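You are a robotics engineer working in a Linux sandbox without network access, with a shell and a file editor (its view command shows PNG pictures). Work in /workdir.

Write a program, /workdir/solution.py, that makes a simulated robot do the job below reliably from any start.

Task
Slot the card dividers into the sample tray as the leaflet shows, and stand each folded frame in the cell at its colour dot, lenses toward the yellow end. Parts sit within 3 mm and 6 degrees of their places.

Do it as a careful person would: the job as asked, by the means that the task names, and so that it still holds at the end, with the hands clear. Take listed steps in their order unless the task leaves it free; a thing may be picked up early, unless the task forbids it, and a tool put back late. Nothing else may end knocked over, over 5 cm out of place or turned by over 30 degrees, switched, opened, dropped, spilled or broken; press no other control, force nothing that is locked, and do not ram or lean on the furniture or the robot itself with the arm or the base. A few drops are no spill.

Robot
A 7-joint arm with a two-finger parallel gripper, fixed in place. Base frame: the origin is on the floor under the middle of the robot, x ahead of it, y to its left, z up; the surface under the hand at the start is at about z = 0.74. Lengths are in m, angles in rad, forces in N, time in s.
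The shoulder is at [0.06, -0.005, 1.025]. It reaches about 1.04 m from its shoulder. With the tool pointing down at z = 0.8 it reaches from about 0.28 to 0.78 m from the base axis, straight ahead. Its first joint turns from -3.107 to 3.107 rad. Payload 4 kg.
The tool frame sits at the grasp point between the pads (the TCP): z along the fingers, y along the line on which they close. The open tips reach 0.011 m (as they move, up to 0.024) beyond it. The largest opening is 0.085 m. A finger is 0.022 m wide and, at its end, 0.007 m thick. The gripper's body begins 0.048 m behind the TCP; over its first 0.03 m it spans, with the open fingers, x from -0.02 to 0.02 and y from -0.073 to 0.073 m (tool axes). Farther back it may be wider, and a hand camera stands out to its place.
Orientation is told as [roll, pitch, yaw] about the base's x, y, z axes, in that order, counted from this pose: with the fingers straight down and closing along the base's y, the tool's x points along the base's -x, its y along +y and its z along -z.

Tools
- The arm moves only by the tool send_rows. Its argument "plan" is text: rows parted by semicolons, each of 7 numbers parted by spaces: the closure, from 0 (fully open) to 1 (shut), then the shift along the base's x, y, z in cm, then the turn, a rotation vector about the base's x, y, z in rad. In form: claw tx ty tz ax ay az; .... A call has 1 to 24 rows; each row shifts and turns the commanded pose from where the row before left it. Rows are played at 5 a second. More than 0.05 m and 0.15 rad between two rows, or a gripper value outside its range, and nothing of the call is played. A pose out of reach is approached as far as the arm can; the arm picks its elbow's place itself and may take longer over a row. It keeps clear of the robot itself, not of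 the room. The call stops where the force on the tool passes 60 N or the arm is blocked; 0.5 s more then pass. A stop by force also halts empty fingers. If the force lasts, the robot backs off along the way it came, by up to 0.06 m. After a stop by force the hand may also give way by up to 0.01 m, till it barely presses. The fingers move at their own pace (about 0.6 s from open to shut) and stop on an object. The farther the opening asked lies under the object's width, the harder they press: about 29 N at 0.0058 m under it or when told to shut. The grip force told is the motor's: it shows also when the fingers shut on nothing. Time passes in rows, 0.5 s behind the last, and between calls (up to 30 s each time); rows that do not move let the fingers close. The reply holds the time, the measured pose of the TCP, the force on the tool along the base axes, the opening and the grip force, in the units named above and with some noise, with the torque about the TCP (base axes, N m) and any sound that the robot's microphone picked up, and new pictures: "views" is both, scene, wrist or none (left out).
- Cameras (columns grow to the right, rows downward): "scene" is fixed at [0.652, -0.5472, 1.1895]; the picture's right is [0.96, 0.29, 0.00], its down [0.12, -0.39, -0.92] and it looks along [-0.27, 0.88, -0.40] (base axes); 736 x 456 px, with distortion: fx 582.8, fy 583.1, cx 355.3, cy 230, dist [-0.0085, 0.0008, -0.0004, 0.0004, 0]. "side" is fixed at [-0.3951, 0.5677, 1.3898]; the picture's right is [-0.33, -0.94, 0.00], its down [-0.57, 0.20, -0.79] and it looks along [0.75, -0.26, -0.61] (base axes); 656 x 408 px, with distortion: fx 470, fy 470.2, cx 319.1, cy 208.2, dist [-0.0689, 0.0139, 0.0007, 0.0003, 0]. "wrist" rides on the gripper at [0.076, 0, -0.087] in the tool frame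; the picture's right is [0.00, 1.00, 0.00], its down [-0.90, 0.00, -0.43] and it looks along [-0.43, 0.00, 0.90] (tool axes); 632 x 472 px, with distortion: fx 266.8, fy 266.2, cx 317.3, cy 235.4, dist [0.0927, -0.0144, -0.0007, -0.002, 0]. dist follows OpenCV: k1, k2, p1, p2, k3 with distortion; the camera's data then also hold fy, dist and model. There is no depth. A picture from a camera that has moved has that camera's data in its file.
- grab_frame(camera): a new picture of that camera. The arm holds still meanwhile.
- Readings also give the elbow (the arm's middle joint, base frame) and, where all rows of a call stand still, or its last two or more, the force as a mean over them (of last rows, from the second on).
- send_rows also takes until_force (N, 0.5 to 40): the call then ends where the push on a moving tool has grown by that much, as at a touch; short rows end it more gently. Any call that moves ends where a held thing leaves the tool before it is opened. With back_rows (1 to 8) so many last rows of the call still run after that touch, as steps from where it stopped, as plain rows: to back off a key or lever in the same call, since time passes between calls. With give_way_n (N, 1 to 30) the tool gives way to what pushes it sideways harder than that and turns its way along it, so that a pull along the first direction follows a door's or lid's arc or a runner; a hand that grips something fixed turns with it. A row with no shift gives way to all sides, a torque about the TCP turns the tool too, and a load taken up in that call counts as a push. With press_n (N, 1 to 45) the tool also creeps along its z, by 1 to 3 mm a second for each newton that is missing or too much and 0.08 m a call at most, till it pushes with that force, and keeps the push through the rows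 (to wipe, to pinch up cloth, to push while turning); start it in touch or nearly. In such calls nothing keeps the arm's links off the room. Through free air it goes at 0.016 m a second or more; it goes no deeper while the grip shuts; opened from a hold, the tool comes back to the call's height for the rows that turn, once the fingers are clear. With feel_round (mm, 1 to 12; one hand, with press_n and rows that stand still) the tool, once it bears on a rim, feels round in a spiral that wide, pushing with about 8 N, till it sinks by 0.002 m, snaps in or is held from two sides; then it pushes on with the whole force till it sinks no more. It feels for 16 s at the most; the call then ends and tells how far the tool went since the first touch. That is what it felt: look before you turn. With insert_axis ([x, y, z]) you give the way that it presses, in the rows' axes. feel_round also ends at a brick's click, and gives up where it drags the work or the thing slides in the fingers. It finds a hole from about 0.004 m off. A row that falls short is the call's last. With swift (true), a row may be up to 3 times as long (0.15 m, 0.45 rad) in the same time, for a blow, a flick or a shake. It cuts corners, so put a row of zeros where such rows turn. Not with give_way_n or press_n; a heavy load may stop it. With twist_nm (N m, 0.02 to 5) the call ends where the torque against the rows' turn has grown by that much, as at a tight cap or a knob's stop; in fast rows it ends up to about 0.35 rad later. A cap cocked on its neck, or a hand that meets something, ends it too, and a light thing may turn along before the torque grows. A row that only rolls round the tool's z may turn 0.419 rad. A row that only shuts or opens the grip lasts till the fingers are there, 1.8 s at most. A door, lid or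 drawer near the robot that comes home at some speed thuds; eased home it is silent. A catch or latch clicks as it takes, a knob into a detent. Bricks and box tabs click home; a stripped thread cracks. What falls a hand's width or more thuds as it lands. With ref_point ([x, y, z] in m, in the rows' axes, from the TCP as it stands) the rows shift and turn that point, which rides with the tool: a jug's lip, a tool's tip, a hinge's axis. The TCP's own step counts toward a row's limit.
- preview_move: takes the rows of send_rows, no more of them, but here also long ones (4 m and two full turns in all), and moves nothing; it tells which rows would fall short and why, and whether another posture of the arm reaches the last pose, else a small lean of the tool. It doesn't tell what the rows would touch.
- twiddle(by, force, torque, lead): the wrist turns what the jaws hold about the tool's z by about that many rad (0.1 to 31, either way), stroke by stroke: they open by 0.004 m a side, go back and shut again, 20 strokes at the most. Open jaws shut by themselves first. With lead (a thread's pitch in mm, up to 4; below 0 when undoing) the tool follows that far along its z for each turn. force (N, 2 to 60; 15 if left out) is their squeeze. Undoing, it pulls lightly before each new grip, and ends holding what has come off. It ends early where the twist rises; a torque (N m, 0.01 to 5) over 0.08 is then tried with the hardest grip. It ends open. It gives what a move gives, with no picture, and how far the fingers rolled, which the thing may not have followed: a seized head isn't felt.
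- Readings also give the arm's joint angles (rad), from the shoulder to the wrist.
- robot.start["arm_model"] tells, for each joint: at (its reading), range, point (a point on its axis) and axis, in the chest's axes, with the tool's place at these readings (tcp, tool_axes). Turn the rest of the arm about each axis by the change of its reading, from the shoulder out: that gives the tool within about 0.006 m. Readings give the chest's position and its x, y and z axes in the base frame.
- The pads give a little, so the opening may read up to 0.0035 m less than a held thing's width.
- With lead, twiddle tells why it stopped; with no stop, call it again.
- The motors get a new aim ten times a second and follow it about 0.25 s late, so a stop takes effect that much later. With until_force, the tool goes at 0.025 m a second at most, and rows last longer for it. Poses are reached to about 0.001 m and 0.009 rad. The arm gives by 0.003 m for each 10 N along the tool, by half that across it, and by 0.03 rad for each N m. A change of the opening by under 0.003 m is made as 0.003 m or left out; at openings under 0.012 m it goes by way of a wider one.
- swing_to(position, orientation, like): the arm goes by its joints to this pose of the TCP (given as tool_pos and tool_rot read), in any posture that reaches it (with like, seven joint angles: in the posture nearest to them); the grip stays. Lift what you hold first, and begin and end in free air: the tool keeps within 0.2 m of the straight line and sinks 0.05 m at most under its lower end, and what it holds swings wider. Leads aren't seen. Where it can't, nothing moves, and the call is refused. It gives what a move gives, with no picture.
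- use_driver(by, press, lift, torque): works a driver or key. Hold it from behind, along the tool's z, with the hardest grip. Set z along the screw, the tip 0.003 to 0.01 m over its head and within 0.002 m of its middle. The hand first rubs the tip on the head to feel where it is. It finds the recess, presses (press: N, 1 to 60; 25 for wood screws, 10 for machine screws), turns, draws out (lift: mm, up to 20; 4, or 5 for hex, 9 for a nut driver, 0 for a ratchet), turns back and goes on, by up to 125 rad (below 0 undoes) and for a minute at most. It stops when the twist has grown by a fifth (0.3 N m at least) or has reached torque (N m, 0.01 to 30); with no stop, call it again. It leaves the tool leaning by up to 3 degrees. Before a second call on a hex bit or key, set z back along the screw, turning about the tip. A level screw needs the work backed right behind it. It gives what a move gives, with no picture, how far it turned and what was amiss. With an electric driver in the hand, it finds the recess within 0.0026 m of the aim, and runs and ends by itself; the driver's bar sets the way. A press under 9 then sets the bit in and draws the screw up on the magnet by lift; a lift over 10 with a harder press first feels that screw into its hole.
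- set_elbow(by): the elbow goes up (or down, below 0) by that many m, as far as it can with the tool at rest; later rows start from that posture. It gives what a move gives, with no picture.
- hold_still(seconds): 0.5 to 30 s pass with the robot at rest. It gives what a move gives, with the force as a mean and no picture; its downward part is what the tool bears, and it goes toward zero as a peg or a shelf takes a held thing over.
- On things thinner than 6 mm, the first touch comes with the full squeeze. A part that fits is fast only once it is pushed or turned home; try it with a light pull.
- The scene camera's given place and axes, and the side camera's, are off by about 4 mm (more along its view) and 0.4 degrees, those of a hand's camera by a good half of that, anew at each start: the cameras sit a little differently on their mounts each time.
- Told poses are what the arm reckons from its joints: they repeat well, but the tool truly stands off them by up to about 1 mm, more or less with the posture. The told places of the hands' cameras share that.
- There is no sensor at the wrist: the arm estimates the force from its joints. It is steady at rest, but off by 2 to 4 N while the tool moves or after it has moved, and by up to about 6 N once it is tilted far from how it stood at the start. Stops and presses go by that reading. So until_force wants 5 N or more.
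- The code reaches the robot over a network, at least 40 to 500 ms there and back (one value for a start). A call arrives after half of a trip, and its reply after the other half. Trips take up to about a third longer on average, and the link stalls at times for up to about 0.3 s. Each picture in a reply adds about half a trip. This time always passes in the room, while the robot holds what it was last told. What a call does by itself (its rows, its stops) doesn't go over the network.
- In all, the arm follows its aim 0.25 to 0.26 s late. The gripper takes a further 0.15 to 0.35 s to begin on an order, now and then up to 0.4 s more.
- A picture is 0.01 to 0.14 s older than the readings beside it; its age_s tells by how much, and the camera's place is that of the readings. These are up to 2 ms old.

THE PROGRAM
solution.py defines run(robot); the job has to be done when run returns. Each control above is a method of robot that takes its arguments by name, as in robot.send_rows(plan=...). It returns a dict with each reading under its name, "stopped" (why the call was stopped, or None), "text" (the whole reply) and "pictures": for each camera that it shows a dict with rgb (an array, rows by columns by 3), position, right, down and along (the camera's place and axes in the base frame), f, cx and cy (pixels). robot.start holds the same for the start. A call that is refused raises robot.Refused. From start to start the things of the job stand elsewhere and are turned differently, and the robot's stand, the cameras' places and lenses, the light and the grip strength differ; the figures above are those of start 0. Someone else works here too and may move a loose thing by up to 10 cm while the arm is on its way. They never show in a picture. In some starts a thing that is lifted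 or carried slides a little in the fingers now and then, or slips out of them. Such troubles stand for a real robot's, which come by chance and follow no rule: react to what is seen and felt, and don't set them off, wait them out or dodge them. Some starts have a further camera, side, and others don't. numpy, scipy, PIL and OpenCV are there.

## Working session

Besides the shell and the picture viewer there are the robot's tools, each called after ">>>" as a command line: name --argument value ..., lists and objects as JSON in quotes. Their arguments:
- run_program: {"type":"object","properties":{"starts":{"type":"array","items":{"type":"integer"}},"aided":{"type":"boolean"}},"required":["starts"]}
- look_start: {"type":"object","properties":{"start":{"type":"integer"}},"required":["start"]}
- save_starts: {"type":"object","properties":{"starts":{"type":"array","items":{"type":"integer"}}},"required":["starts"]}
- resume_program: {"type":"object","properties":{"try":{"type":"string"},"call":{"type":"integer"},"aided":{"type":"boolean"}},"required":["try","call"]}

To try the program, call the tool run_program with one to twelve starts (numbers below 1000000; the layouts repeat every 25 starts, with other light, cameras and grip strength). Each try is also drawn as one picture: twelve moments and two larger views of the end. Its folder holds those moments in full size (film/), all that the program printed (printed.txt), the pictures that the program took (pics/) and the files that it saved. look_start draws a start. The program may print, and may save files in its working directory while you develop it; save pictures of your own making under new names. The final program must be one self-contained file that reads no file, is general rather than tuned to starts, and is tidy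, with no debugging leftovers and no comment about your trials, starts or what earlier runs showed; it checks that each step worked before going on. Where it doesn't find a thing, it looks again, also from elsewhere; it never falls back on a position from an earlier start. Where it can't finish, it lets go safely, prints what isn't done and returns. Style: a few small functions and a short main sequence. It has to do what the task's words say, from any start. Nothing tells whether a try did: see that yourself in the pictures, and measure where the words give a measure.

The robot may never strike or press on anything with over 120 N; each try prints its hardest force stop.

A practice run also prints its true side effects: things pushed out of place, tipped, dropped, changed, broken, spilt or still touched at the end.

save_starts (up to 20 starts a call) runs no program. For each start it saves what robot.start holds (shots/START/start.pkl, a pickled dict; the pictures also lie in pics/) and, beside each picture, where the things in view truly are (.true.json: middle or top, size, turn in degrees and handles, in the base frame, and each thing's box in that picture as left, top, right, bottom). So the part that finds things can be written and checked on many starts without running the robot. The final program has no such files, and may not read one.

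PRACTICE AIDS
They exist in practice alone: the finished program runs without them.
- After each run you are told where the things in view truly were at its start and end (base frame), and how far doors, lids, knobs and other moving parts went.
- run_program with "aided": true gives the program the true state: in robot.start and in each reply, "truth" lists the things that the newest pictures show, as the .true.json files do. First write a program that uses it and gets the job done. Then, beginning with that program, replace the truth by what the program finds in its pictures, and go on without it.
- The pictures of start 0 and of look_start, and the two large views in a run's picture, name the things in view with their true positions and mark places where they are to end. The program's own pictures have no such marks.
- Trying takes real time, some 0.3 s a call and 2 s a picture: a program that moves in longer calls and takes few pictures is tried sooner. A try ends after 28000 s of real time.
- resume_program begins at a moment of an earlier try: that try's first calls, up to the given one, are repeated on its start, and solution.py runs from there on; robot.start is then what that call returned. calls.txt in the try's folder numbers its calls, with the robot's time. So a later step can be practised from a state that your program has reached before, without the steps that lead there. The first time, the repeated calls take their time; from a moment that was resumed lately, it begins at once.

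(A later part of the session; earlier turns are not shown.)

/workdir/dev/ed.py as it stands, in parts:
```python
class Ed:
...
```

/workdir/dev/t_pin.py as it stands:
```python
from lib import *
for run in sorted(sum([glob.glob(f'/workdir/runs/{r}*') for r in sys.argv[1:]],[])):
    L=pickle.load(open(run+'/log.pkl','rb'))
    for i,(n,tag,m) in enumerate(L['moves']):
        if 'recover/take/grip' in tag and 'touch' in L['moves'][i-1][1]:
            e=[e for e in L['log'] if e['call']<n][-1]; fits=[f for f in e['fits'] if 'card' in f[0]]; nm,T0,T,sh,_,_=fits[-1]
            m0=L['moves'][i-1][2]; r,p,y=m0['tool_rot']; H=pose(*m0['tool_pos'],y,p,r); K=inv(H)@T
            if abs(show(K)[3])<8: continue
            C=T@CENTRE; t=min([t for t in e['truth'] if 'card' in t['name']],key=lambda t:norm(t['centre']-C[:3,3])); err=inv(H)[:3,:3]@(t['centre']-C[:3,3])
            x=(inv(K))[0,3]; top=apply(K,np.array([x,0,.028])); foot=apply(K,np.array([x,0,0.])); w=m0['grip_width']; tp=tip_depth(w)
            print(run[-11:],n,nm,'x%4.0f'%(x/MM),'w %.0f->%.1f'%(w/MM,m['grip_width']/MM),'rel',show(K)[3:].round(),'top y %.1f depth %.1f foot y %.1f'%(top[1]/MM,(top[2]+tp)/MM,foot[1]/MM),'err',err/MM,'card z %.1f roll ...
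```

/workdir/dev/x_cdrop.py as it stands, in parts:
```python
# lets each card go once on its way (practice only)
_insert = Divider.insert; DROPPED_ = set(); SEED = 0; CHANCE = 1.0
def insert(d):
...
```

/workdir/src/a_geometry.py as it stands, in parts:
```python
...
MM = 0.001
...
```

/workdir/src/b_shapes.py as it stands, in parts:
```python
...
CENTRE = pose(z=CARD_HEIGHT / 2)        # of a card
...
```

```bash
cd /workdir/dev; python3 t_pin.py 037_start19 037_start8 | cut -c1-190; grep -E "^(26[3-9]|27[0-2]) " ../runs/037_start19/log.txt | grep -v -E " tray |lhold" | cut -c1-180; python3 sf.py 037_start19 66,67,18,17 1.4
```

```text
037_start19 56 lcard x-145 w 39->0.0 rel [41. -0. -0.] top y -16.9 depth 11.4 foot y 1.4 err [ 10.87 -17.37  -3.07] card z 28.9 roll 96 r 0.50 F [-0.2, -2.4, 0.7]
037_start19 75 lcard x-128 w 39->2.9 rel [36.  9.  0.] top y -16.7 depth 6.3 foot y -0.4 err [-0.95  0.59 -0.28] card z 13.3 roll 91 r 0.48 F [0.5, -1.1, -1.5]
037_start19 141 lcard x-141 w 39->2.9 rel [36. -8.  0.] top y -16.6 depth 12.6 foot y -0.2 err [-0.93  0.98  0.2 ] card z 22.5 roll 91 r 0.70 F [-0.5, 0.5, -1.1]
037_start19 161 lcard x  62 w 39->2.9 rel [-36.  -0.  -0.] top y 16.5 depth 12.2 foot y 0.2 err [-0.61 -0.11  0.45] card z 23.2 roll 91 r 0.64 F [1.4, -0.9, 0.0]
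037_start19 271 scard x  87 w 40->0.0 rel [ 33. -14.  -0.] top y -15.7 depth 6.5 foot y -0.4 err [-0.48 -0.36 -0.05] card z 13.8 roll 88 r 0.56 F [-0.4, 1.6, -0.5]
037_start19 289 scard x  77 w 50->0.0 rel [52. 13. -0.] top y -21.4 depth 3.6 foot y 0.6 err [-0.98  0.24 -0.01] card z 12.8 roll 91 r 0.55 F [-0.8, 0.1, 1.2]
/037_start8 115 lcard x-146 w 39->2.7 rel [-36.  -0.   0.] top y 17.1 depth 9.6 foot y 0.8 err [-0.84  0.78 -0.32] card z 14.3 roll 91 r 0.46 F [1.8, 0.7, 1.3]
/037_start8 212 scard x  -0 w 39->2.7 rel [-36.   0.   0.] top y 16.3 depth 12.1 foot y -0.1 err [0.22 0.05 0.83] card z 23.3 roll 91 r 0.54 F [1.4, 0.8, 3.2]
/037_start8 311 scard x  -0 w 44->2.7 rel [-41.  -0.   0.] top y 17.9 depth 12.3 foot y -0.5 err [0.07 0.23 0.37] card z 22.6 roll 91 r 0.57 F [2.7, 0.8, 1.6]
/037_start8 360 scard x   0 w 17->0.0 rel [-10.  -0.   0.] top y 5.3 depth 12.0 foot y 0.4 err [0.49 9.03 3.33] card z 36.7 roll 61 r 0.56 F [2.3, 0.4, -0.4]
263 66 recover/find shold 0.95 0.91 336 d [-0.04 -0.18  0.83  0.03  0.05  0.  ] true 0.1 0.4 -0.8 yaw -0.4 tilt 0
263 66 recover/find shold 0.95 0.91 336 d [-0.04 -0.18  0.83  0.03  0.05  0.  ] true 0.1 0.4 -0.8 yaw -0.4 tilt 0
263 66 recover/find scard 0.90 0.99 693 d [ 2.85 13.85 14.1  90.    0.01  0.13] true [-0.14 -1.1   0.33] yaw -0.0 tilt 90/90
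263 66 PRINT FOUND 0.90 693 [-268 -176   15   90    0  -83]  [-0.14 -1.1   0.33] yaw -0.0 tilt 90/90
263 66 PRINT TAKE x 87 roll -35 d 7[ 1.28  0.56  0.78 -0.33  0.14  0.97]
267 67 recover/take scard 0.85 0.95 750 d [ 0.35 -1.24  0.07 -1.62 -0.05 -0.53] true [-0.47 -0.27  0.25] yaw 0.0 tilt 88/90
269 67 recover/take/touch/feel z 38.2 F [-0.1, 2.6, -0.8] w 39.7 None 
270 67 recover/take/touch z 36.2 F [-0.4, 1.6, -0.5] w 39.7 None 
271 67 recover/take/grip/open_to z 36.2 F [-1.2, 2.1, 1.6] w 0.0 None 
272 67 recover/take/grip/open_to z 36.2 F [-1.2, 2.1, 1.6] w 40.0 None 
272 67 PRINT TROUBLE recover/take/grip the fingers missed it
```

View /workdir/v/m.jpg

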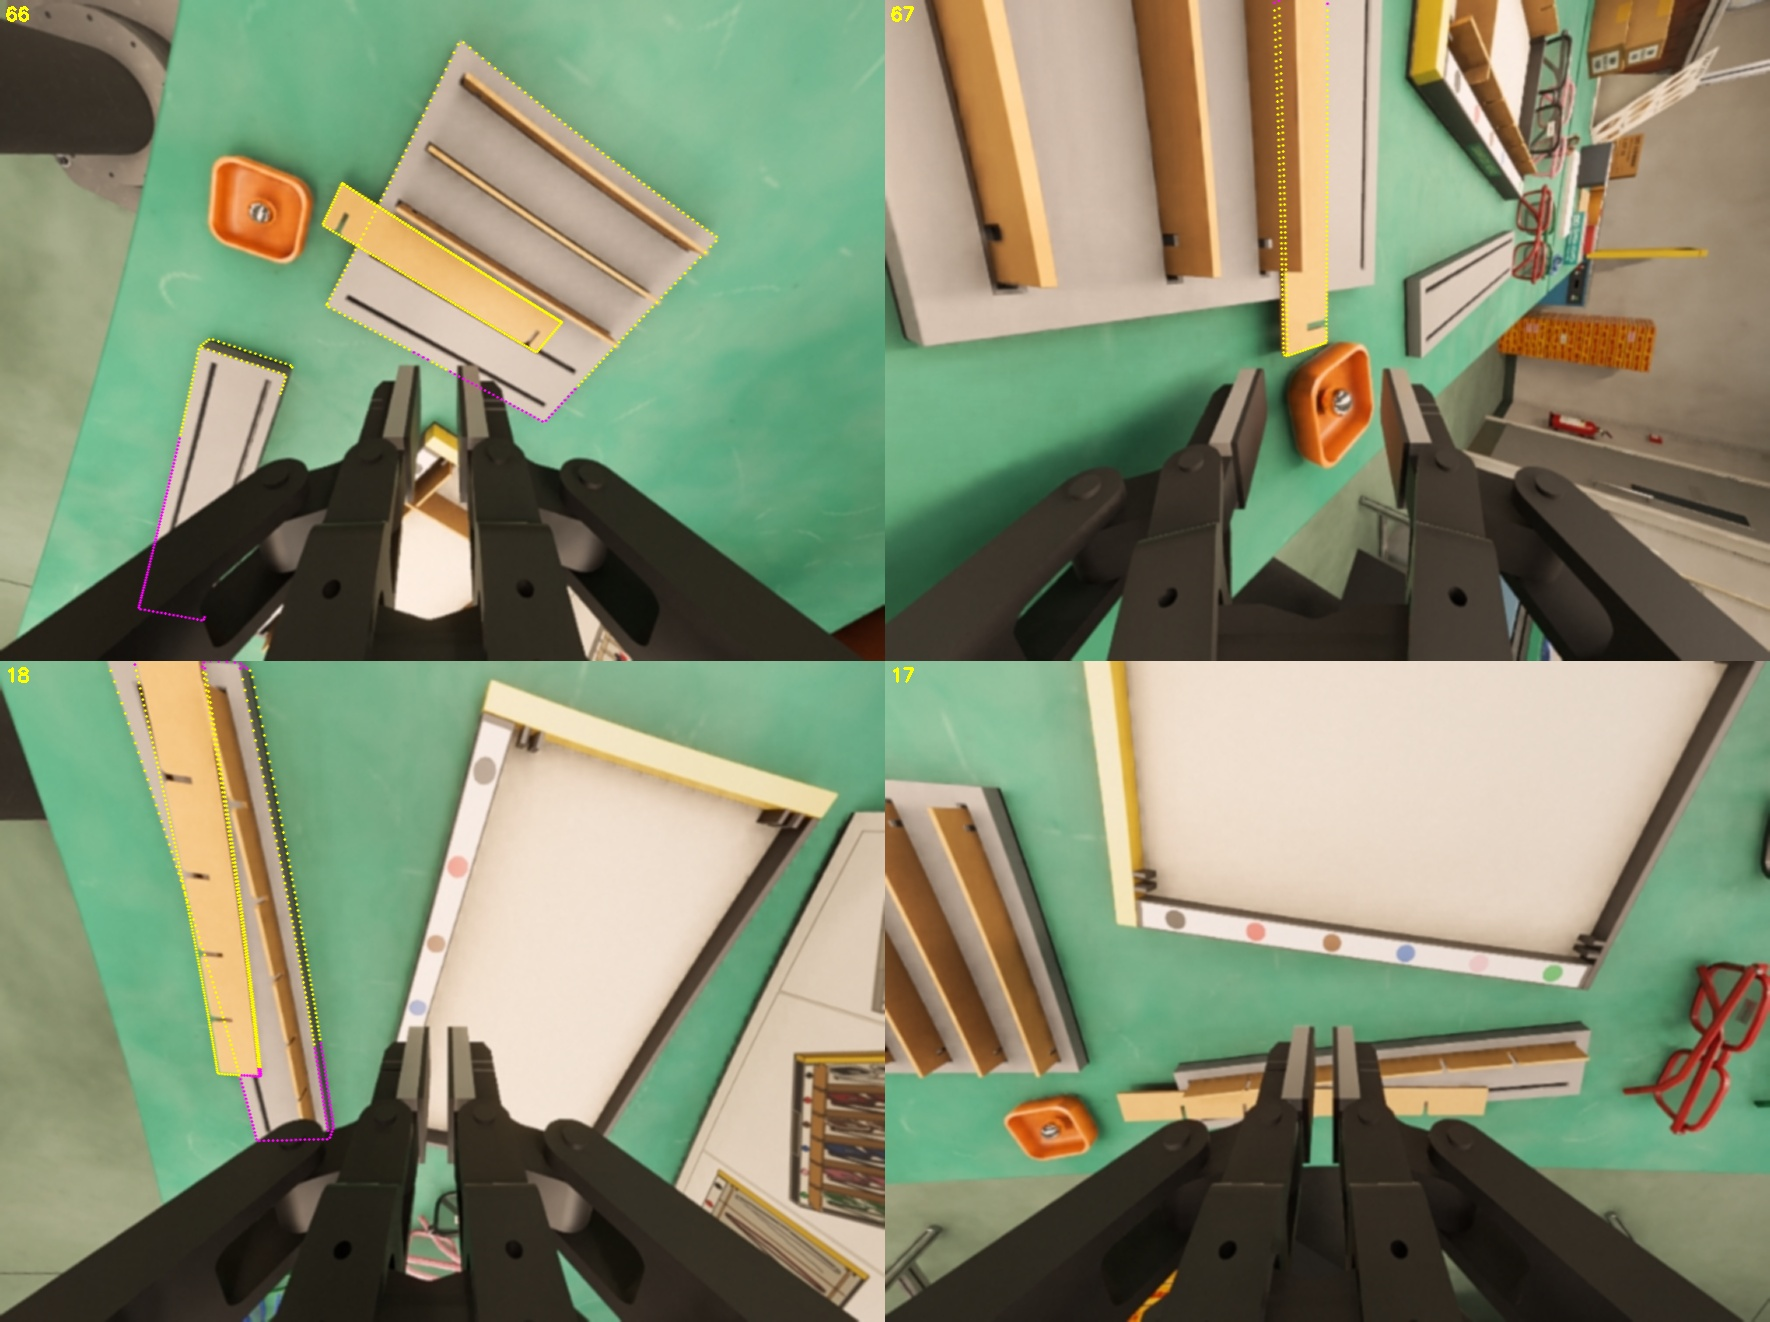

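```bash
cd /workdir/dev; cat > /tmp/e1.py <<'EOF'
from ed import Ed
with Ed('src/f_stray.py') as r:
    r('''        if steep or abs(roll) < np.radians(max(36, 52 - 20 * abs(along))):
''','''        if steep or np.degrees(abs(roll)) < (max(36, 52 - 20 * abs(along)) if depth > 8 * MM else 47 - 25 * abs(along)):
''')
    r('''            if there and not high:
''','''            if there and not high and norm((self.near @ CENTRE - guess)[:2, 3]) < 0.04:
''')
    r('''        for _ in range(4):
            guess, self.views''','''        for _ in range(5):
            guess, self.views''')
EOF
PYTHONPATH=. python3 /tmp/e1.py; python3 t_mc.py 0 | head -2;  cd ..; sed -i 's/SEED = 0/SEED = 1/' dev/x_cdrop.py; python3 dev/build.py src/z_main.py dev/aid.py dev/x_cdrop.py
```

```text
Counter({'pinch': 25, 'STEEP pinch': 8, 'along pinch': 8, 'foot pinch': 7, 'FAIL': 2, 'along stand': 2, 'STEEP along STEEP pinch': 1, 'STEEP along STEEP foot pinch': 1, 'stand': 1, 'along foot pinch': 1})
Counter({'pinch': 63, 'along pinch': 17, 'along foot pinch': 15, 'STEEP along STEEP pinch': 12, 'foot pinch': 10, 'STEEP along STEEP foot pinch': 7, 'FAIL': 6, 'along stand': 4, 'STEEP pinch': 4, 'stand': 1, 'along foot foot foot foot': 1})
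```

>>> run_program --starts '[19,24,16,10]' --aided true

```text
start 19: the program ran to its end; ended at 1031 s after 469 calls; force stops 0; side effects: none; picture: runs/038_start19/film.png
truly, at the start (base frame, m): sample tray middle [0.587, 0.464, 0.75], turned -54.0 degrees; long card divider middle [0.433, 0.307, 0.758], turned -38.0 degrees; long card divider middle [0.457, 0.337, 0.758], turned -38.0 degrees; short card divider middle [0.255, 0.672, 0.758], turned 43.0 degrees; short card divider middle [0.28, 0.646, 0.758], turned 43.0 degrees; short card divider middle [0.304, 0.62, 0.758], turned 43.0 degrees; short card divider middle [0.329, 0.593, 0.758], turned 43.0 degrees; short card divider middle [0.354, 0.567, 0.758], turned 43.0 degrees; sample frame middle [0.744, 0.315, 0.761], turned -122.0 degrees; sample frame middle [0.629, 0.189, 0.761], turned 46.0 degrees; sample frame middle [0.892, 0.14, 0.761], turned -24.0 degrees; sample frame middle [0.746, -0.006, 0.761], turned -35.0 degrees; sample frame middle [0.779, 0.247, 0.761], turned 36.0 degrees; sample frame middle [0.68, 0.128, 0.761], turned 67.0 degrees; left temple middle [0.616, 0.197, 0.766], turned to 8.0 degrees (shut 8.0, open 90.0); long divider holder middle [0.445, 0.322, 0.746], turned -38.0 degrees
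truly, at the end (base frame, m): sample tray middle [0.597, 0.47, 0.75], turned -55.0 degrees; long card divider middle [0.665, 0.513, 0.758], turned 125.0 degrees; long card divider middle [0.543, 0.428, 0.758], turned 125.0 degrees; short card divider middle [0.547, 0.552, 0.758], turned 35.0 degrees; short card divider middle [0.576, 0.511, 0.758], turned 35.0 degrees; short card divider middle [0.604, 0.471, 0.758], turned 35.0 degrees; short card divider middle [0.632, 0.43, 0.758], turned 35.0 degrees; short card divider middle [0.661, 0.39, 0.758], turned 35.0 degrees; sample frame middle [0.744, 0.315, 0.761], turned -122.0 degrees; sample frame middle [0.629, 0.189, 0.761], turned 46.0 degrees; sample frame middle [0.892, 0.14, 0.761], turned -24.0 degrees; sample frame middle [0.746, -0.006, 0.761], turned -35.0 degrees; sample frame middle [0.779, 0.247, 0.761], turned 36.0 degrees; sample frame middle [0.68, 0.128, 0.761], turned 67.0 degrees; right temple middle [0.746, 0.309, 0.766], turned to 0.0 degrees (shut 0.0, open 90.0); left temple middle [0.758, 0.309, 0.766], turned to 8.0 degrees (shut 8.0, open 90.0)
truly, parts that move: left temple turns from 8 (shut) to 90 (open) degrees: 8 at the start, 8 to 8 on the way, 8 at the end; right temple turns from 0 (shut) to 90 (open) degrees: 0 at the start, 0 to 0 on the way, 0 at the end
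0.62  0.79  1.41  0.   -0.13]
77 25 TURN_OVER 
87 28 FOUND 0.76 682 [  0   1  22 -90   0 -97]  [0.09 1.01 0.54] yaw -0.1 tilt 90/90
87 28 TAKE x 0 roll 35 d 12[ 0.69  0.72  0.78 -0.2  -0.   -0.96]
121 33 HOME long divider 1 True
131 35 TROUBLE insert DROP long divider 2
140 39 FOUND 0.74 571 [ -30  -18   31   -1   -3 -180]  [ 1.68 -1.76 -4.45] yaw -0.3 tilt 3/4
140 39 TAKE x 0 roll 0 d 12[0.76 0.7  0.8  1.43 0.05 0.02]
168 44 HOME long divider 2 True
178 46 TROUBLE insert DROP short divider 1
187 50 FOUND 0.99 369 [-308 -236   28    0    0  -81]  [-0.37 -0.46 -1.32] yaw 0.4 tilt 0/0
193 53 FOUND 0.99 725 [-307 -237   28    0    0  -81]  [-0.17 -0.48 -0.78] yaw 0.3 tilt 0/0
193 53 TAKE x 35 roll 0 d 12[ 1.31  0.58  0.79 -0.55  0.    0.  ]
221 58 HOME short divider 1 True
231 60 TROUBLE insert DROP short divider 2
240 64 FOUND 0.92 601 [ -18 -101   26  -90   17  -91]  [0.11 0.33 0.24] yaw -0.5 tilt 90/90
246 67 FOUND 0.92 603 [ -18 -101   26  -90   17  -91]  [-0.02  0.44  0.11] yaw -0.5 tilt 90/90
246 67 TAKE x 23 roll 45 d 12[ 0.76  0.59  0.78 -0.17  0.29 -0.79]
255 68 TROUBLE recover/take/grip the fingers missed it
265 72 FOUND 0.92 624 [ -33 -101   26  -90   16 -102]  [ 0.24  0.22 -0.33] yaw -0.6 tilt 90/93
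265 72 TAKE x -70 roll 35 d 12[ 0.73  0.68  0.8  -0.34  0.28 -0.96]
292 77 HOME short divider 2 True
302 79 TROUBLE insert DROP short divider 3
311 83 FOUND 0.85 473 [ -29 -104   26  -90   16  -85]  [-0.09  0.59 -0.37] yaw 0.1 tilt 90/89
317 86 FOUND 0.90 557 [ -29 -104   26  -90   16  -85]  [ 0.08  0.72 -0.32] yaw 0.1 tilt 90/89
317 86 TAKE x -47 roll 35 d 12[ 0.75  0.66  0.8  -0.05  0.28 -0.96]
353 91 HOME short divider 3 True
363 93 TROUBLE insert DROP short divider 4
372 97 FOUND 0.93 599 [ 54 -94  28 -90  18 -90]  [0.21 0.94 0.15] yaw 0.3 tilt 90/90
378 100 FOUND 0.93 602 [ 54 -94  28 -90  18 -90]  [0.2  1.08 0.13] yaw 0.3 tilt 90/90
378 100 TAKE x -47 roll 40 d 12[ 0.63  0.66  0.8  -0.02  0.31 -0.87]
411 105 HOME short divider 4 True
421 107 TROUBLE insert DROP short divider 5
430 111 FOUND 0.82 521 [ 73 -93  30 -90  11 -93]  [ 0.13  0.38 -0.17] yaw 0.3 tilt 90/91
436 114 FOUND 0.84 537 [ 73 -93  31 -90  11 -93]  [ 0.23  0.52 -0.2 ] yaw 0.2 tilt 90/91
436 114 TAKE x 35 roll 35 d 12[ 0.59  0.58  0.78 -0.04  0.19 -0.96]
469 119 HOME short divider 5 True
again ['long divider 1', 'long divider 2', 'short divider 1', 'short divider 2', 'short divider 2', 'short divider 3', 'short divider 4', 'short divider 5'] dots True pics 120 calls 469 time 1030.4

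start 24: the program ran to its end; ended at 979 s after 387 calls; force stops 0; side effects: none; picture: runs/038_start24/film.png
truly, at the start (base frame, m): sample tray middle [0.396, 0.455, 0.75], turned -58.0 degrees; long card divider middle [0.295, 0.244, 0.758], turned -38.0 degrees; long card divider middle [0.319, 0.273, 0.758], turned -38.0 degrees; short card divider middle [0.168, 0.743, 0.758], turned 53.0 degrees; short card divider middle [0.196, 0.722, 0.758], turned 53.0 degrees; short card divider middle [0.225, 0.7, 0.758], turned 53.0 degrees; short card divider middle [0.254, 0.679, 0.758], turned 53.0 degrees; short card divider middle [0.283, 0.657, 0.758], turned 53.0 degrees; sample frame middle [0.617, 0.338, 0.761], turned -136.0 degrees; sample frame middle [0.49, 0.174, 0.761], turned -133.0 degrees; sample frame middle [0.689, 0.169, 0.761], turned 129.0 degrees; sample frame middle [0.657, 0.009, 0.761], turned 59.0 degrees; sample frame middle [0.63, 0.29, 0.761], turned 42.0 degrees; sample frame middle [0.56, 0.114, 0.761], turned -148.0 degrees; right temple middle [0.491, 0.167, 0.766], turned to 0.0 degrees (shut 0.0, open 90.0); left temple middle [0.503, 0.166, 0.766], turned to 8.0 degrees (shut 8.0, open 90.0)
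truly, at the end (base frame, m): sample tray middle [0.397, 0.454, 0.75], turned -59.0 degrees; long card divider middle [0.468, 0.493, 0.758], turned -59.0 degrees; long card divider middle [0.258, 0.333, 0.741], turned -36.0 degrees; short card divider middle [0.168, 0.743, 0.758], turned 53.0 degrees; short card divider middle [0.196, 0.722, 0.758], turned 53.0 degrees; short card divider middle [0.225, 0.7, 0.758], turned 53.0 degrees; short card divider middle [0.254, 0.679, 0.758], turned 53.0 degrees; short card divider middle [0.283, 0.657, 0.758], turned 53.0 degrees; sample frame middle [0.617, 0.338, 0.761], turned -136.0 degrees; sample frame middle [0.49, 0.174, 0.761], turned -133.0 degrees; sample frame middle [0.689, 0.169, 0.761], turned 129.0 degrees; sample frame middle [0.657, 0.009, 0.761], turned 59.0 degrees; sample frame middle [0.63, 0.29, 0.761], turned 42.0 degrees; sample frame middle [0.56, 0.114, 0.761], turned -148.0 degrees; long divider holder middle [0.3, 0.248, 0.746], turned -36.0 degrees; right temple middle [0.618, 0.331, 0.766], turned to 0.0 degrees (shut 0.0, open 90.0)
truly, parts that move: right temple turns from 0 (shut) to 90 (open) degrees: 0 at the start, 0 to 0 on the way, 0 at the end; left temple turns from 8 (shut) to 90 (open) degrees: 8 at the start, 8 to 8 on the way, 8 at the end
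 40, True, [6, -131, 23], [13, -150, 23])
212 54 FOUND 0.96 723 [  27 -189    1   90    0 -157]  [-1.07 -0.21 -0.49] yaw -0.2 tilt 90/90
212 54 SHIFT ('ALONG', 12, False, [-123, -252, 33], [-108, -246, 33])
225 57 FOUND 0.97 672 [  27 -189    1   90    0 -157]  [-0.81 -0.46 -0.58] yaw -0.2 tilt 90/90
225 57 SHIFT ('ALONG', 12, False, [-123, -252, 33], [-107, -245, 33])
234 57 TROUBLE recover the fallen card could not be picked up
243 61 FOUND 0.96 666 [  27 -189    1   90    0 -157]  [-0.71 -0.35 -0.57] yaw -0.2 tilt 90/90
243 61 SHIFT ('ALONG', 12, False, [-123, -252, 33], [-107, -245, 33])
257 64 FOUND 0.94 653 [  27 -189    1   90    0 -157]  [-0.85  0.3  -0.54] yaw -0.2 tilt 90/90
257 64 SHIFT ('ALONG', 12, False, [-123, -252, 33], [-108, -246, 33])
272 67 FOUND 0.96 664 [  27 -189    1   90    0 -157]  [-0.89 -0.05 -0.64] yaw -0.2 tilt 90/90
272 67 SHIFT ('ALONG', 12, False, [-123, -252, 33], [-108, -246, 33])
287 70 FOUND 0.97 663 [  27 -189    1   90    0 -157]  [-0.82  0.16 -0.67] yaw -0.2 tilt 90/90
287 70 SHIFT ('ALONG', 12, False, [-123, -252, 33], [-108, -246, 33])
301 73 FOUND 0.96 657 [  27 -189    2   90    0 -157]  [-1.17 -0.96 -0.64] yaw -0.2 tilt 90/90
301 73 SHIFT ('ALONG', 12, False, [-123, -252, 33], [-108, -245, 33])
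310 73 TROUBLE recover the fallen card could not be picked up
319 77 FOUND 0.95 652 [  27 -189    2   90    0 -157]  [-1.08 -0.57 -0.69] yaw -0.2 tilt 90/90
319 77 SHIFT ('ALONG', 12, False, [-123, -252, 33], [-109, -246, 33])
332 80 FOUND 0.96 658 [  27 -189    1   90    0 -157]  [-0.88 -0.34 -0.65] yaw -0.2 tilt 90/90
332 80 SHIFT ('ALONG', 12, False, [-123, -252, 33], [-107, -245, 33])
346 83 FOUND 0.96 653 [  27 -189    2   90    0 -157]  [-1.04 -0.62 -0.64] yaw -0.2 tilt 90/90
346 83 SHIFT ('ALONG', 12, False, [-123, -252, 33], [-108, -246, 33])
360 86 FOUND 0.96 656 [  27 -189    1   90    0 -157]  [-1.03 -0.48 -0.57] yaw -0.2 tilt 90/90
360 86 SHIFT ('ALONG', 12, False, [-123, -252, 33], [-108, -245, 33])
375 89 FOUND 0.96 655 [  27 -189    1   90    0 -157]  [-1.05 -0.44 -0.67] yaw -0.2 tilt 90/90
375 89 SHIFT ('ALONG', 12, False, [-123, -252, 33], [-108, -246, 33])
384 89 TROUBLE recover the fallen card could not be picked up
387 90 UNDONE long divider 2 the fallen card could not be picked up
TILTED long card divider [0.258, 0.333, 0.741] -36.0 90 [0.74, 0.742]
again ['long divider 1', 'long divider 1', 'long divider 1', 'long divider 2', 'long divider 2', 'long divider 2'] dots True pics 91 calls 387 time 978.0

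start 16: the program ran to its end; ended at 1163 s after 495 calls; force stops 0; side effects: none; picture: runs/038_start16/film.png
truly, at the start (base frame, m): sample tray middle [0.437, 0.39, 0.75], turned -54.0 degrees; long card divider middle [0.32, 0.241, 0.758], turned -45.0 degrees; long card divider middle [0.347, 0.268, 0.758], turned -45.0 degrees; short card divider middle [0.137, 0.626, 0.758], turned 72.0 degrees; short card divider middle [0.171, 0.615, 0.758], turned 72.0 degrees; short card divider middle [0.205, 0.604, 0.758], turned 72.0 degrees; short card divider middle [0.24, 0.593, 0.758], turned 72.0 degrees; short card divider middle [0.274, 0.582, 0.758], turned 72.0 degrees; sample frame middle [0.69, 0.159, 0.761], turned -146.0 degrees; sample frame middle [0.5, 0.151, 0.761], turned -128.0 degrees; sample frame middle [0.753, 0.042, 0.761], turned 177.0 degrees; sample frame middle [0.659, -0.046, 0.761], turned 99.0 degrees; sample frame middle [0.662, 0.305, 0.761], turned -155.0 degrees; sample frame middle [0.563, 0.028, 0.761], turned 76.0 degrees; long divider holder middle [0.334, 0.255, 0.746], turned -45.0 degrees; steel test ball middle [0.133, 0.411, 0.752], turned -69.0 degrees
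truly, at the end (base frame, m): sample tray middle [0.437, 0.389, 0.75], turned -54.0 degrees; long card divider middle [0.384, 0.346, 0.758], turned 126.0 degrees; long card divider middle [0.504, 0.433, 0.758], turned 126.0 degrees; short card divider middle [0.386, 0.47, 0.758], turned 36.0 degrees; short card divider middle [0.415, 0.43, 0.758], turned 36.0 degrees; short card divider middle [0.444, 0.39, 0.758], turned 36.0 degrees; short card divider middle [0.473, 0.35, 0.758], turned 36.0 degrees; short card divider middle [0.502, 0.31, 0.758], turned 36.0 degrees; sample frame middle [0.69, 0.159, 0.761], turned -146.0 degrees; sample frame middle [0.5, 0.151, 0.761], turned -128.0 degrees; sample frame middle [0.753, 0.042, 0.761], turned 177.0 degrees; sample frame middle [0.659, -0.046, 0.761], turned 99.0 degrees; sample frame middle [0.662, 0.305, 0.761], turned -155.0 degrees; sample frame middle [0.563, 0.028, 0.761], turned 76.0 degrees; right temple middle [0.661, 0.298, 0.766], turned to 0.0 degrees (shut 0.0, open 90.0); right temple middle [0.502, 0.145, 0.766], turned to 0.0 degrees (shut 0.0, open 90.0)
truly, parts that move: left temple turns from 8 (shut) to 90 (open) degrees: 8 at the start, 8 to 8 on the way, 8 at the end; right temple turns from 0 (shut) to 90 (open) degrees: 0 at the start, 0 to 0 on the way, 0 at the end; right temple turns from 0 (shut) to 90 (open) degrees: 0 at the start, 0 to 0 on the way, 0 at the end; right temple turns from 0 (shut) to 90 (open) degrees: 0 at the start, 0 to 0 on the way, 0 at the end
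OUND 0.93 622 [ -24  -71   19  107   -3 -179]  [ 1.55 -0.87  0.58] yaw -0.2 tilt 107/106
144 41 TAKE x -145 roll -50 d 6[1.13 0.53 0.79 1.09 0.06 0.4 ]
153 42 TROUBLE recover/take/grip the fingers missed it
162 46 FOUND 0.70 604 [-25 -67  15  90  -3 179]  [ 1.19 -1.16  0.69] yaw -0.3 tilt 90/90
162 46 TAKE x -41 roll 45 d 6[ 0.94  0.51  0.78  1.25  0.06 -0.79]
203 51 HOME long divider 2 True
212 53 TROUBLE insert DROP short divider 1
221 57 FOUND 0.91 335 [-225 -104   29   -8   -1  -68]  [-1.2  -0.77 -1.9 ] yaw -0.9 tilt 8/8
227 60 FOUND 0.98 704 [-225 -104   28   -8    0  -68]  [-0.25 -0.91 -0.7 ] yaw -0.7 tilt 8/8
227 60 TAKE x 23 roll 0 d 12[ 1.25  0.51  0.79 -0.23 -0.   -0.14]
255 65 HOME short divider 1 True
264 67 TROUBLE insert DROP short divider 2
273 71 FOUND 0.99 577 [-310 -122   28    0    0  -53]  [-1.54 -0.47 -1.21] yaw 0.0 tilt 0/0
279 74 FOUND 0.99 703 [-310 -123   28    0    0  -53]  [-1.14 -0.85 -0.82] yaw 0.0 tilt 0/0
279 74 TAKE x 0 roll 0 d 12[ 1.39  0.58  0.79 -0.11 -0.   -0.  ]
307 79 HOME short divider 2 True
316 81 TROUBLE insert DROP short divider 3
325 85 FOUND 0.97 429 [-257 -136   28    0    0  -54]  [-1.47 -0.52 -1.36] yaw -0.6 tilt 0/0
331 88 FOUND 0.99 681 [-257 -136   28    0    0  -54]  [-0.91 -0.88 -1.35] yaw -0.5 tilt 0/0
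331 88 TAKE x 0 roll 0 d 12[ 1.34  0.53  0.79 -0.07 -0.   -0.  ]
362 93 HOME short divider 3 True
371 95 TROUBLE insert DROP short divider 4
380 99 FOUND 0.92 541 [-263  -53   15  -90    0  -53]  [-1.11  1.47 -0.36] yaw -0.9 tilt 90/90
386 102 FOUND 0.84 616 [-264  -53   15  -90    0  -53]  [-0.8   1.32 -0.94] yaw -0.8 tilt 90/90
386 102 SHIFT ('ALONG', 12, True, [-324, 27, 37], [-278, -35, 37])
398 105 FOUND 0.95 639 [-216 -110   15   90    0  128]  [ 0.7  -1.49 -0.91] yaw -0.4 tilt 90/90
398 105 TAKE x 23 roll -35 d 9[ 1.27  0.5   0.78  0.03 -0.    0.96]
406 106 TURN_OVER 
416 109 FOUND 0.78 416 [ 49   1  34 -90   0 -84]  [-1.05  1.49 -0.4 ] yaw -0.8 tilt 90/90
416 109 TAKE x 0 roll 35 d 12[ 0.68  0.54  0.79  0.07  0.   -0.96]
447 114 HOME short divider 4 True
457 116 TROUBLE insert DROP short divider 5
466 120 FOUND 0.68 387 [ 77 -35  25 -90 -13 -87]  [-1.82  0.85 -1.46] yaw -0.1 tilt 90/91
466 120 TAKE x 0 roll 40 d 12[ 0.63  0.51  0.79  0.07 -0.23 -0.87]
495 125 HOME short divider 5 True
again ['long divider 1', 'long divider 2', 'long divider 2', 'long divider 2', 'short divider 1', 'short divider 2', 'short divider 3', 'short divider 4', 'short divider 5'] dots True pics 126 calls 495 time 1161.8

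start 10: the program ran to its end; ended at 498 s after 167 calls; force stops 0; side effects: none; picture: runs/038_start10/film.png
truly, at the start (base frame, m): sample tray middle [0.556, -0.029, 0.75], turned -88.0 degrees; long card divider middle [0.345, -0.019, 0.758], turned -103.0 degrees; long card divider middle [0.382, -0.028, 0.758], turned -103.0 degrees; short card divider middle [0.638, 0.326, 0.758], turned -19.0 degrees; short card divider middle [0.627, 0.292, 0.758], turned -19.0 degrees; short card divider middle [0.615, 0.258, 0.758], turned -19.0 degrees; short card divider middle [0.603, 0.224, 0.758], turned -19.0 degrees; short card divider middle [0.592, 0.19, 0.758], turned -19.0 degrees; sample frame middle [0.655, -0.351, 0.761], turned 174.0 degrees; sample frame middle [0.378, -0.268, 0.761], turned -151.0 degrees; sample frame middle [0.731, -0.471, 0.761], turned -119.0 degrees; sample frame middle [0.506, -0.496, 0.761], turned 76.0 degrees; sample frame middle [0.684, -0.273, 0.761], turned -164.0 degrees; sample frame middle [0.479, -0.37, 0.761], turned -163.0 degrees; long divider holder middle [0.364, -0.024, 0.746], turned -103.0 degrees; right temple middle [0.377, -0.274, 0.766], turned to 0.0 degrees (shut 0.0, open 90.0)
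truly, at the end (base frame, m): sample tray middle [0.556, -0.029, 0.75], turned -88.0 degrees; long card divider middle [0.302, 0.006, 0.741], turned -98.0 degrees; long card divider middle [0.637, -0.03, 0.758], turned -88.0 degrees; short card divider middle [0.638, 0.326, 0.758], turned -19.0 degrees; short card divider middle [0.627, 0.292, 0.758], turned -19.0 degrees; short card divider middle [0.615, 0.258, 0.758], turned -19.0 degrees; short card divider middle [0.603, 0.224, 0.758], turned -19.0 degrees; short card divider middle [0.592, 0.19, 0.758], turned -19.0 degrees; sample frame middle [0.655, -0.351, 0.761], turned 174.0 degrees; sample frame middle [0.378, -0.268, 0.761], turned -151.0 degrees; sample frame middle [0.731, -0.471, 0.761], turned -119.0 degrees; sample frame middle [0.506, -0.496, 0.761], turned 76.0 degrees; sample frame middle [0.684, -0.273, 0.761], turned -164.0 degrees; sample frame middle [0.479, -0.37, 0.761], turned -163.0 degrees; long divider holder middle [0.364, -0.024, 0.746], turned -103.0 degrees; right temple middle [0.377, -0.274, 0.766], turned to 0.0 degrees (shut 0.0, open 90.0)
truly, parts that move: right temple turns from 0 (shut) to 90 (open) degrees: 0 at the start, 0 to 0 on the way, 0 at the end; left temple turns from 8 (shut) to 90 (open) degrees: 8 at the start, 8 to 8 on the way, 8 at the end
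42 14 TROUBLE insert DROP long divider 1
51 18 FOUND 0.94 681 [ -40   -4   15   90   -4 -179]  [1.1  0.01 0.26] yaw -0.0 tilt 90/90
51 18 TAKE x -148 roll -35 d 12[ 0.31  0.5   0.78  1.19 -0.01  0.96]
60 19 TURN_OVER 
71 22 FOUND 0.82 782 [  9   0  21 -90   0 -95]  [-0.63  0.3  -0.27] yaw 0.7 tilt 90/90
71 22 TAKE x 0 roll 35 d 12[-0.11  0.5   0.78  0.05 -0.   -0.96]
105 27 HOME long divider 1 True
114 29 TROUBLE insert DROP long divider 2
123 33 FOUND 0.94 962 [ -25 -239   11  107    3  -24]  [-0.98 -0.9   0.02] yaw 0.4 tilt 107/110
123 33 TAKE x -145 roll 45 d 4[ 0.35  0.34  0.79  0.84  0.06 -0.5 ]
132 34 TROUBLE recover/take/grip the fingers missed it
141 38 FOUND 0.93 1128 [ -27 -242    9  107    2  -21]  [-0.29 -0.59 -0.63] yaw 0.9 tilt 107/110
141 38 TROUBLE recover the fallen card lies out of the fingers' reach
150 42 FOUND 0.94 1136 [ -28 -242   10  107    2  -21]  [-0.05 -1.   -0.42] yaw 0.9 tilt 107/110
150 42 SHIFT ('ALONG', 0, True, [125, -298, 24], [109, -292, 24])
164 45 FOUND 0.98 916 [ -46 -260    2   90    1  -10]  [-1.29 -1.49 -0.77] yaw 0.5 tilt 90/90
164 45 TROUBLE recover the fallen card lies out of the fingers' reach
167 46 UNDONE long divider 2 the fallen card lies out of the fingers' reach
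TILTED long card divider [0.302, 0.006, 0.741] -98.0 90 [0.74, 0.742]
again ['long divider 1', 'long divider 2', 'long divider 2', 'long divider 2'] dots True pics 47 calls 167 time 497.1
```

```bash
cd /workdir; ls; ls src dev; wc -l src/*.py; ls runs | tail -5
```

```text
dev
pics
runs
shots
solution.py
src
src_021
start0
v
dev:
aid.py
ba0.pkl
base.py
build.py
cam.py
cheat.py
ed.py
ev.py
ex1.py
ex2.py
ex3.py
ex4.py
ex5.py
frame_ba.py
gather.py
geo.py
lay.py
lib.py
lm.py
mont.py
sf.py
slips.py
solution_023.py
t_bench.py
t_cal.py
t_clear.py
t_col.py
t_cue.py
t_e.py
t_end.py
t_fr.py
t_full.py
t_h2.py
t_hunt.py
t_lens.py
t_loose.py
t_ly.py
t_lysp.py
t_mc.py
t_mc1.py
t_mount.py
t_mv.py
t_pin.py
t_pink.py
t_plan.py
t_reach.py
t_spot.py
t_spot2.py
t_tin.py
t_tray.py
t_x.py
t_zoom.py
tl.py
tray_ba.py
tray_ba2.py
x_cdrop.py
x_drop.py
x_low.py
x_res.py
x_right.py
x_scoop.py
x_stand.py

src:
a_geometry.py
b_shapes.py
c_fit.py
d_spot.py
e_arm.py
f_bench.py
f_room.py
f_stray.py
g_cards.py
h_frames.py
z_main.py
   78 src/a_geometry.py
  176 src/b_shapes.py
  242 src/c_fit.py
  157 src/d_spot.py
  178 src/e_arm.py
  116 src/f_bench.py
   55 src/f_room.py
  175 src/f_stray.py
  154 src/g_cards.py
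  117 src/h_frames.py
   40 src/z_main.py
 1488 total
037_start8
038_start10
038_start16
038_start19
038_start24
```

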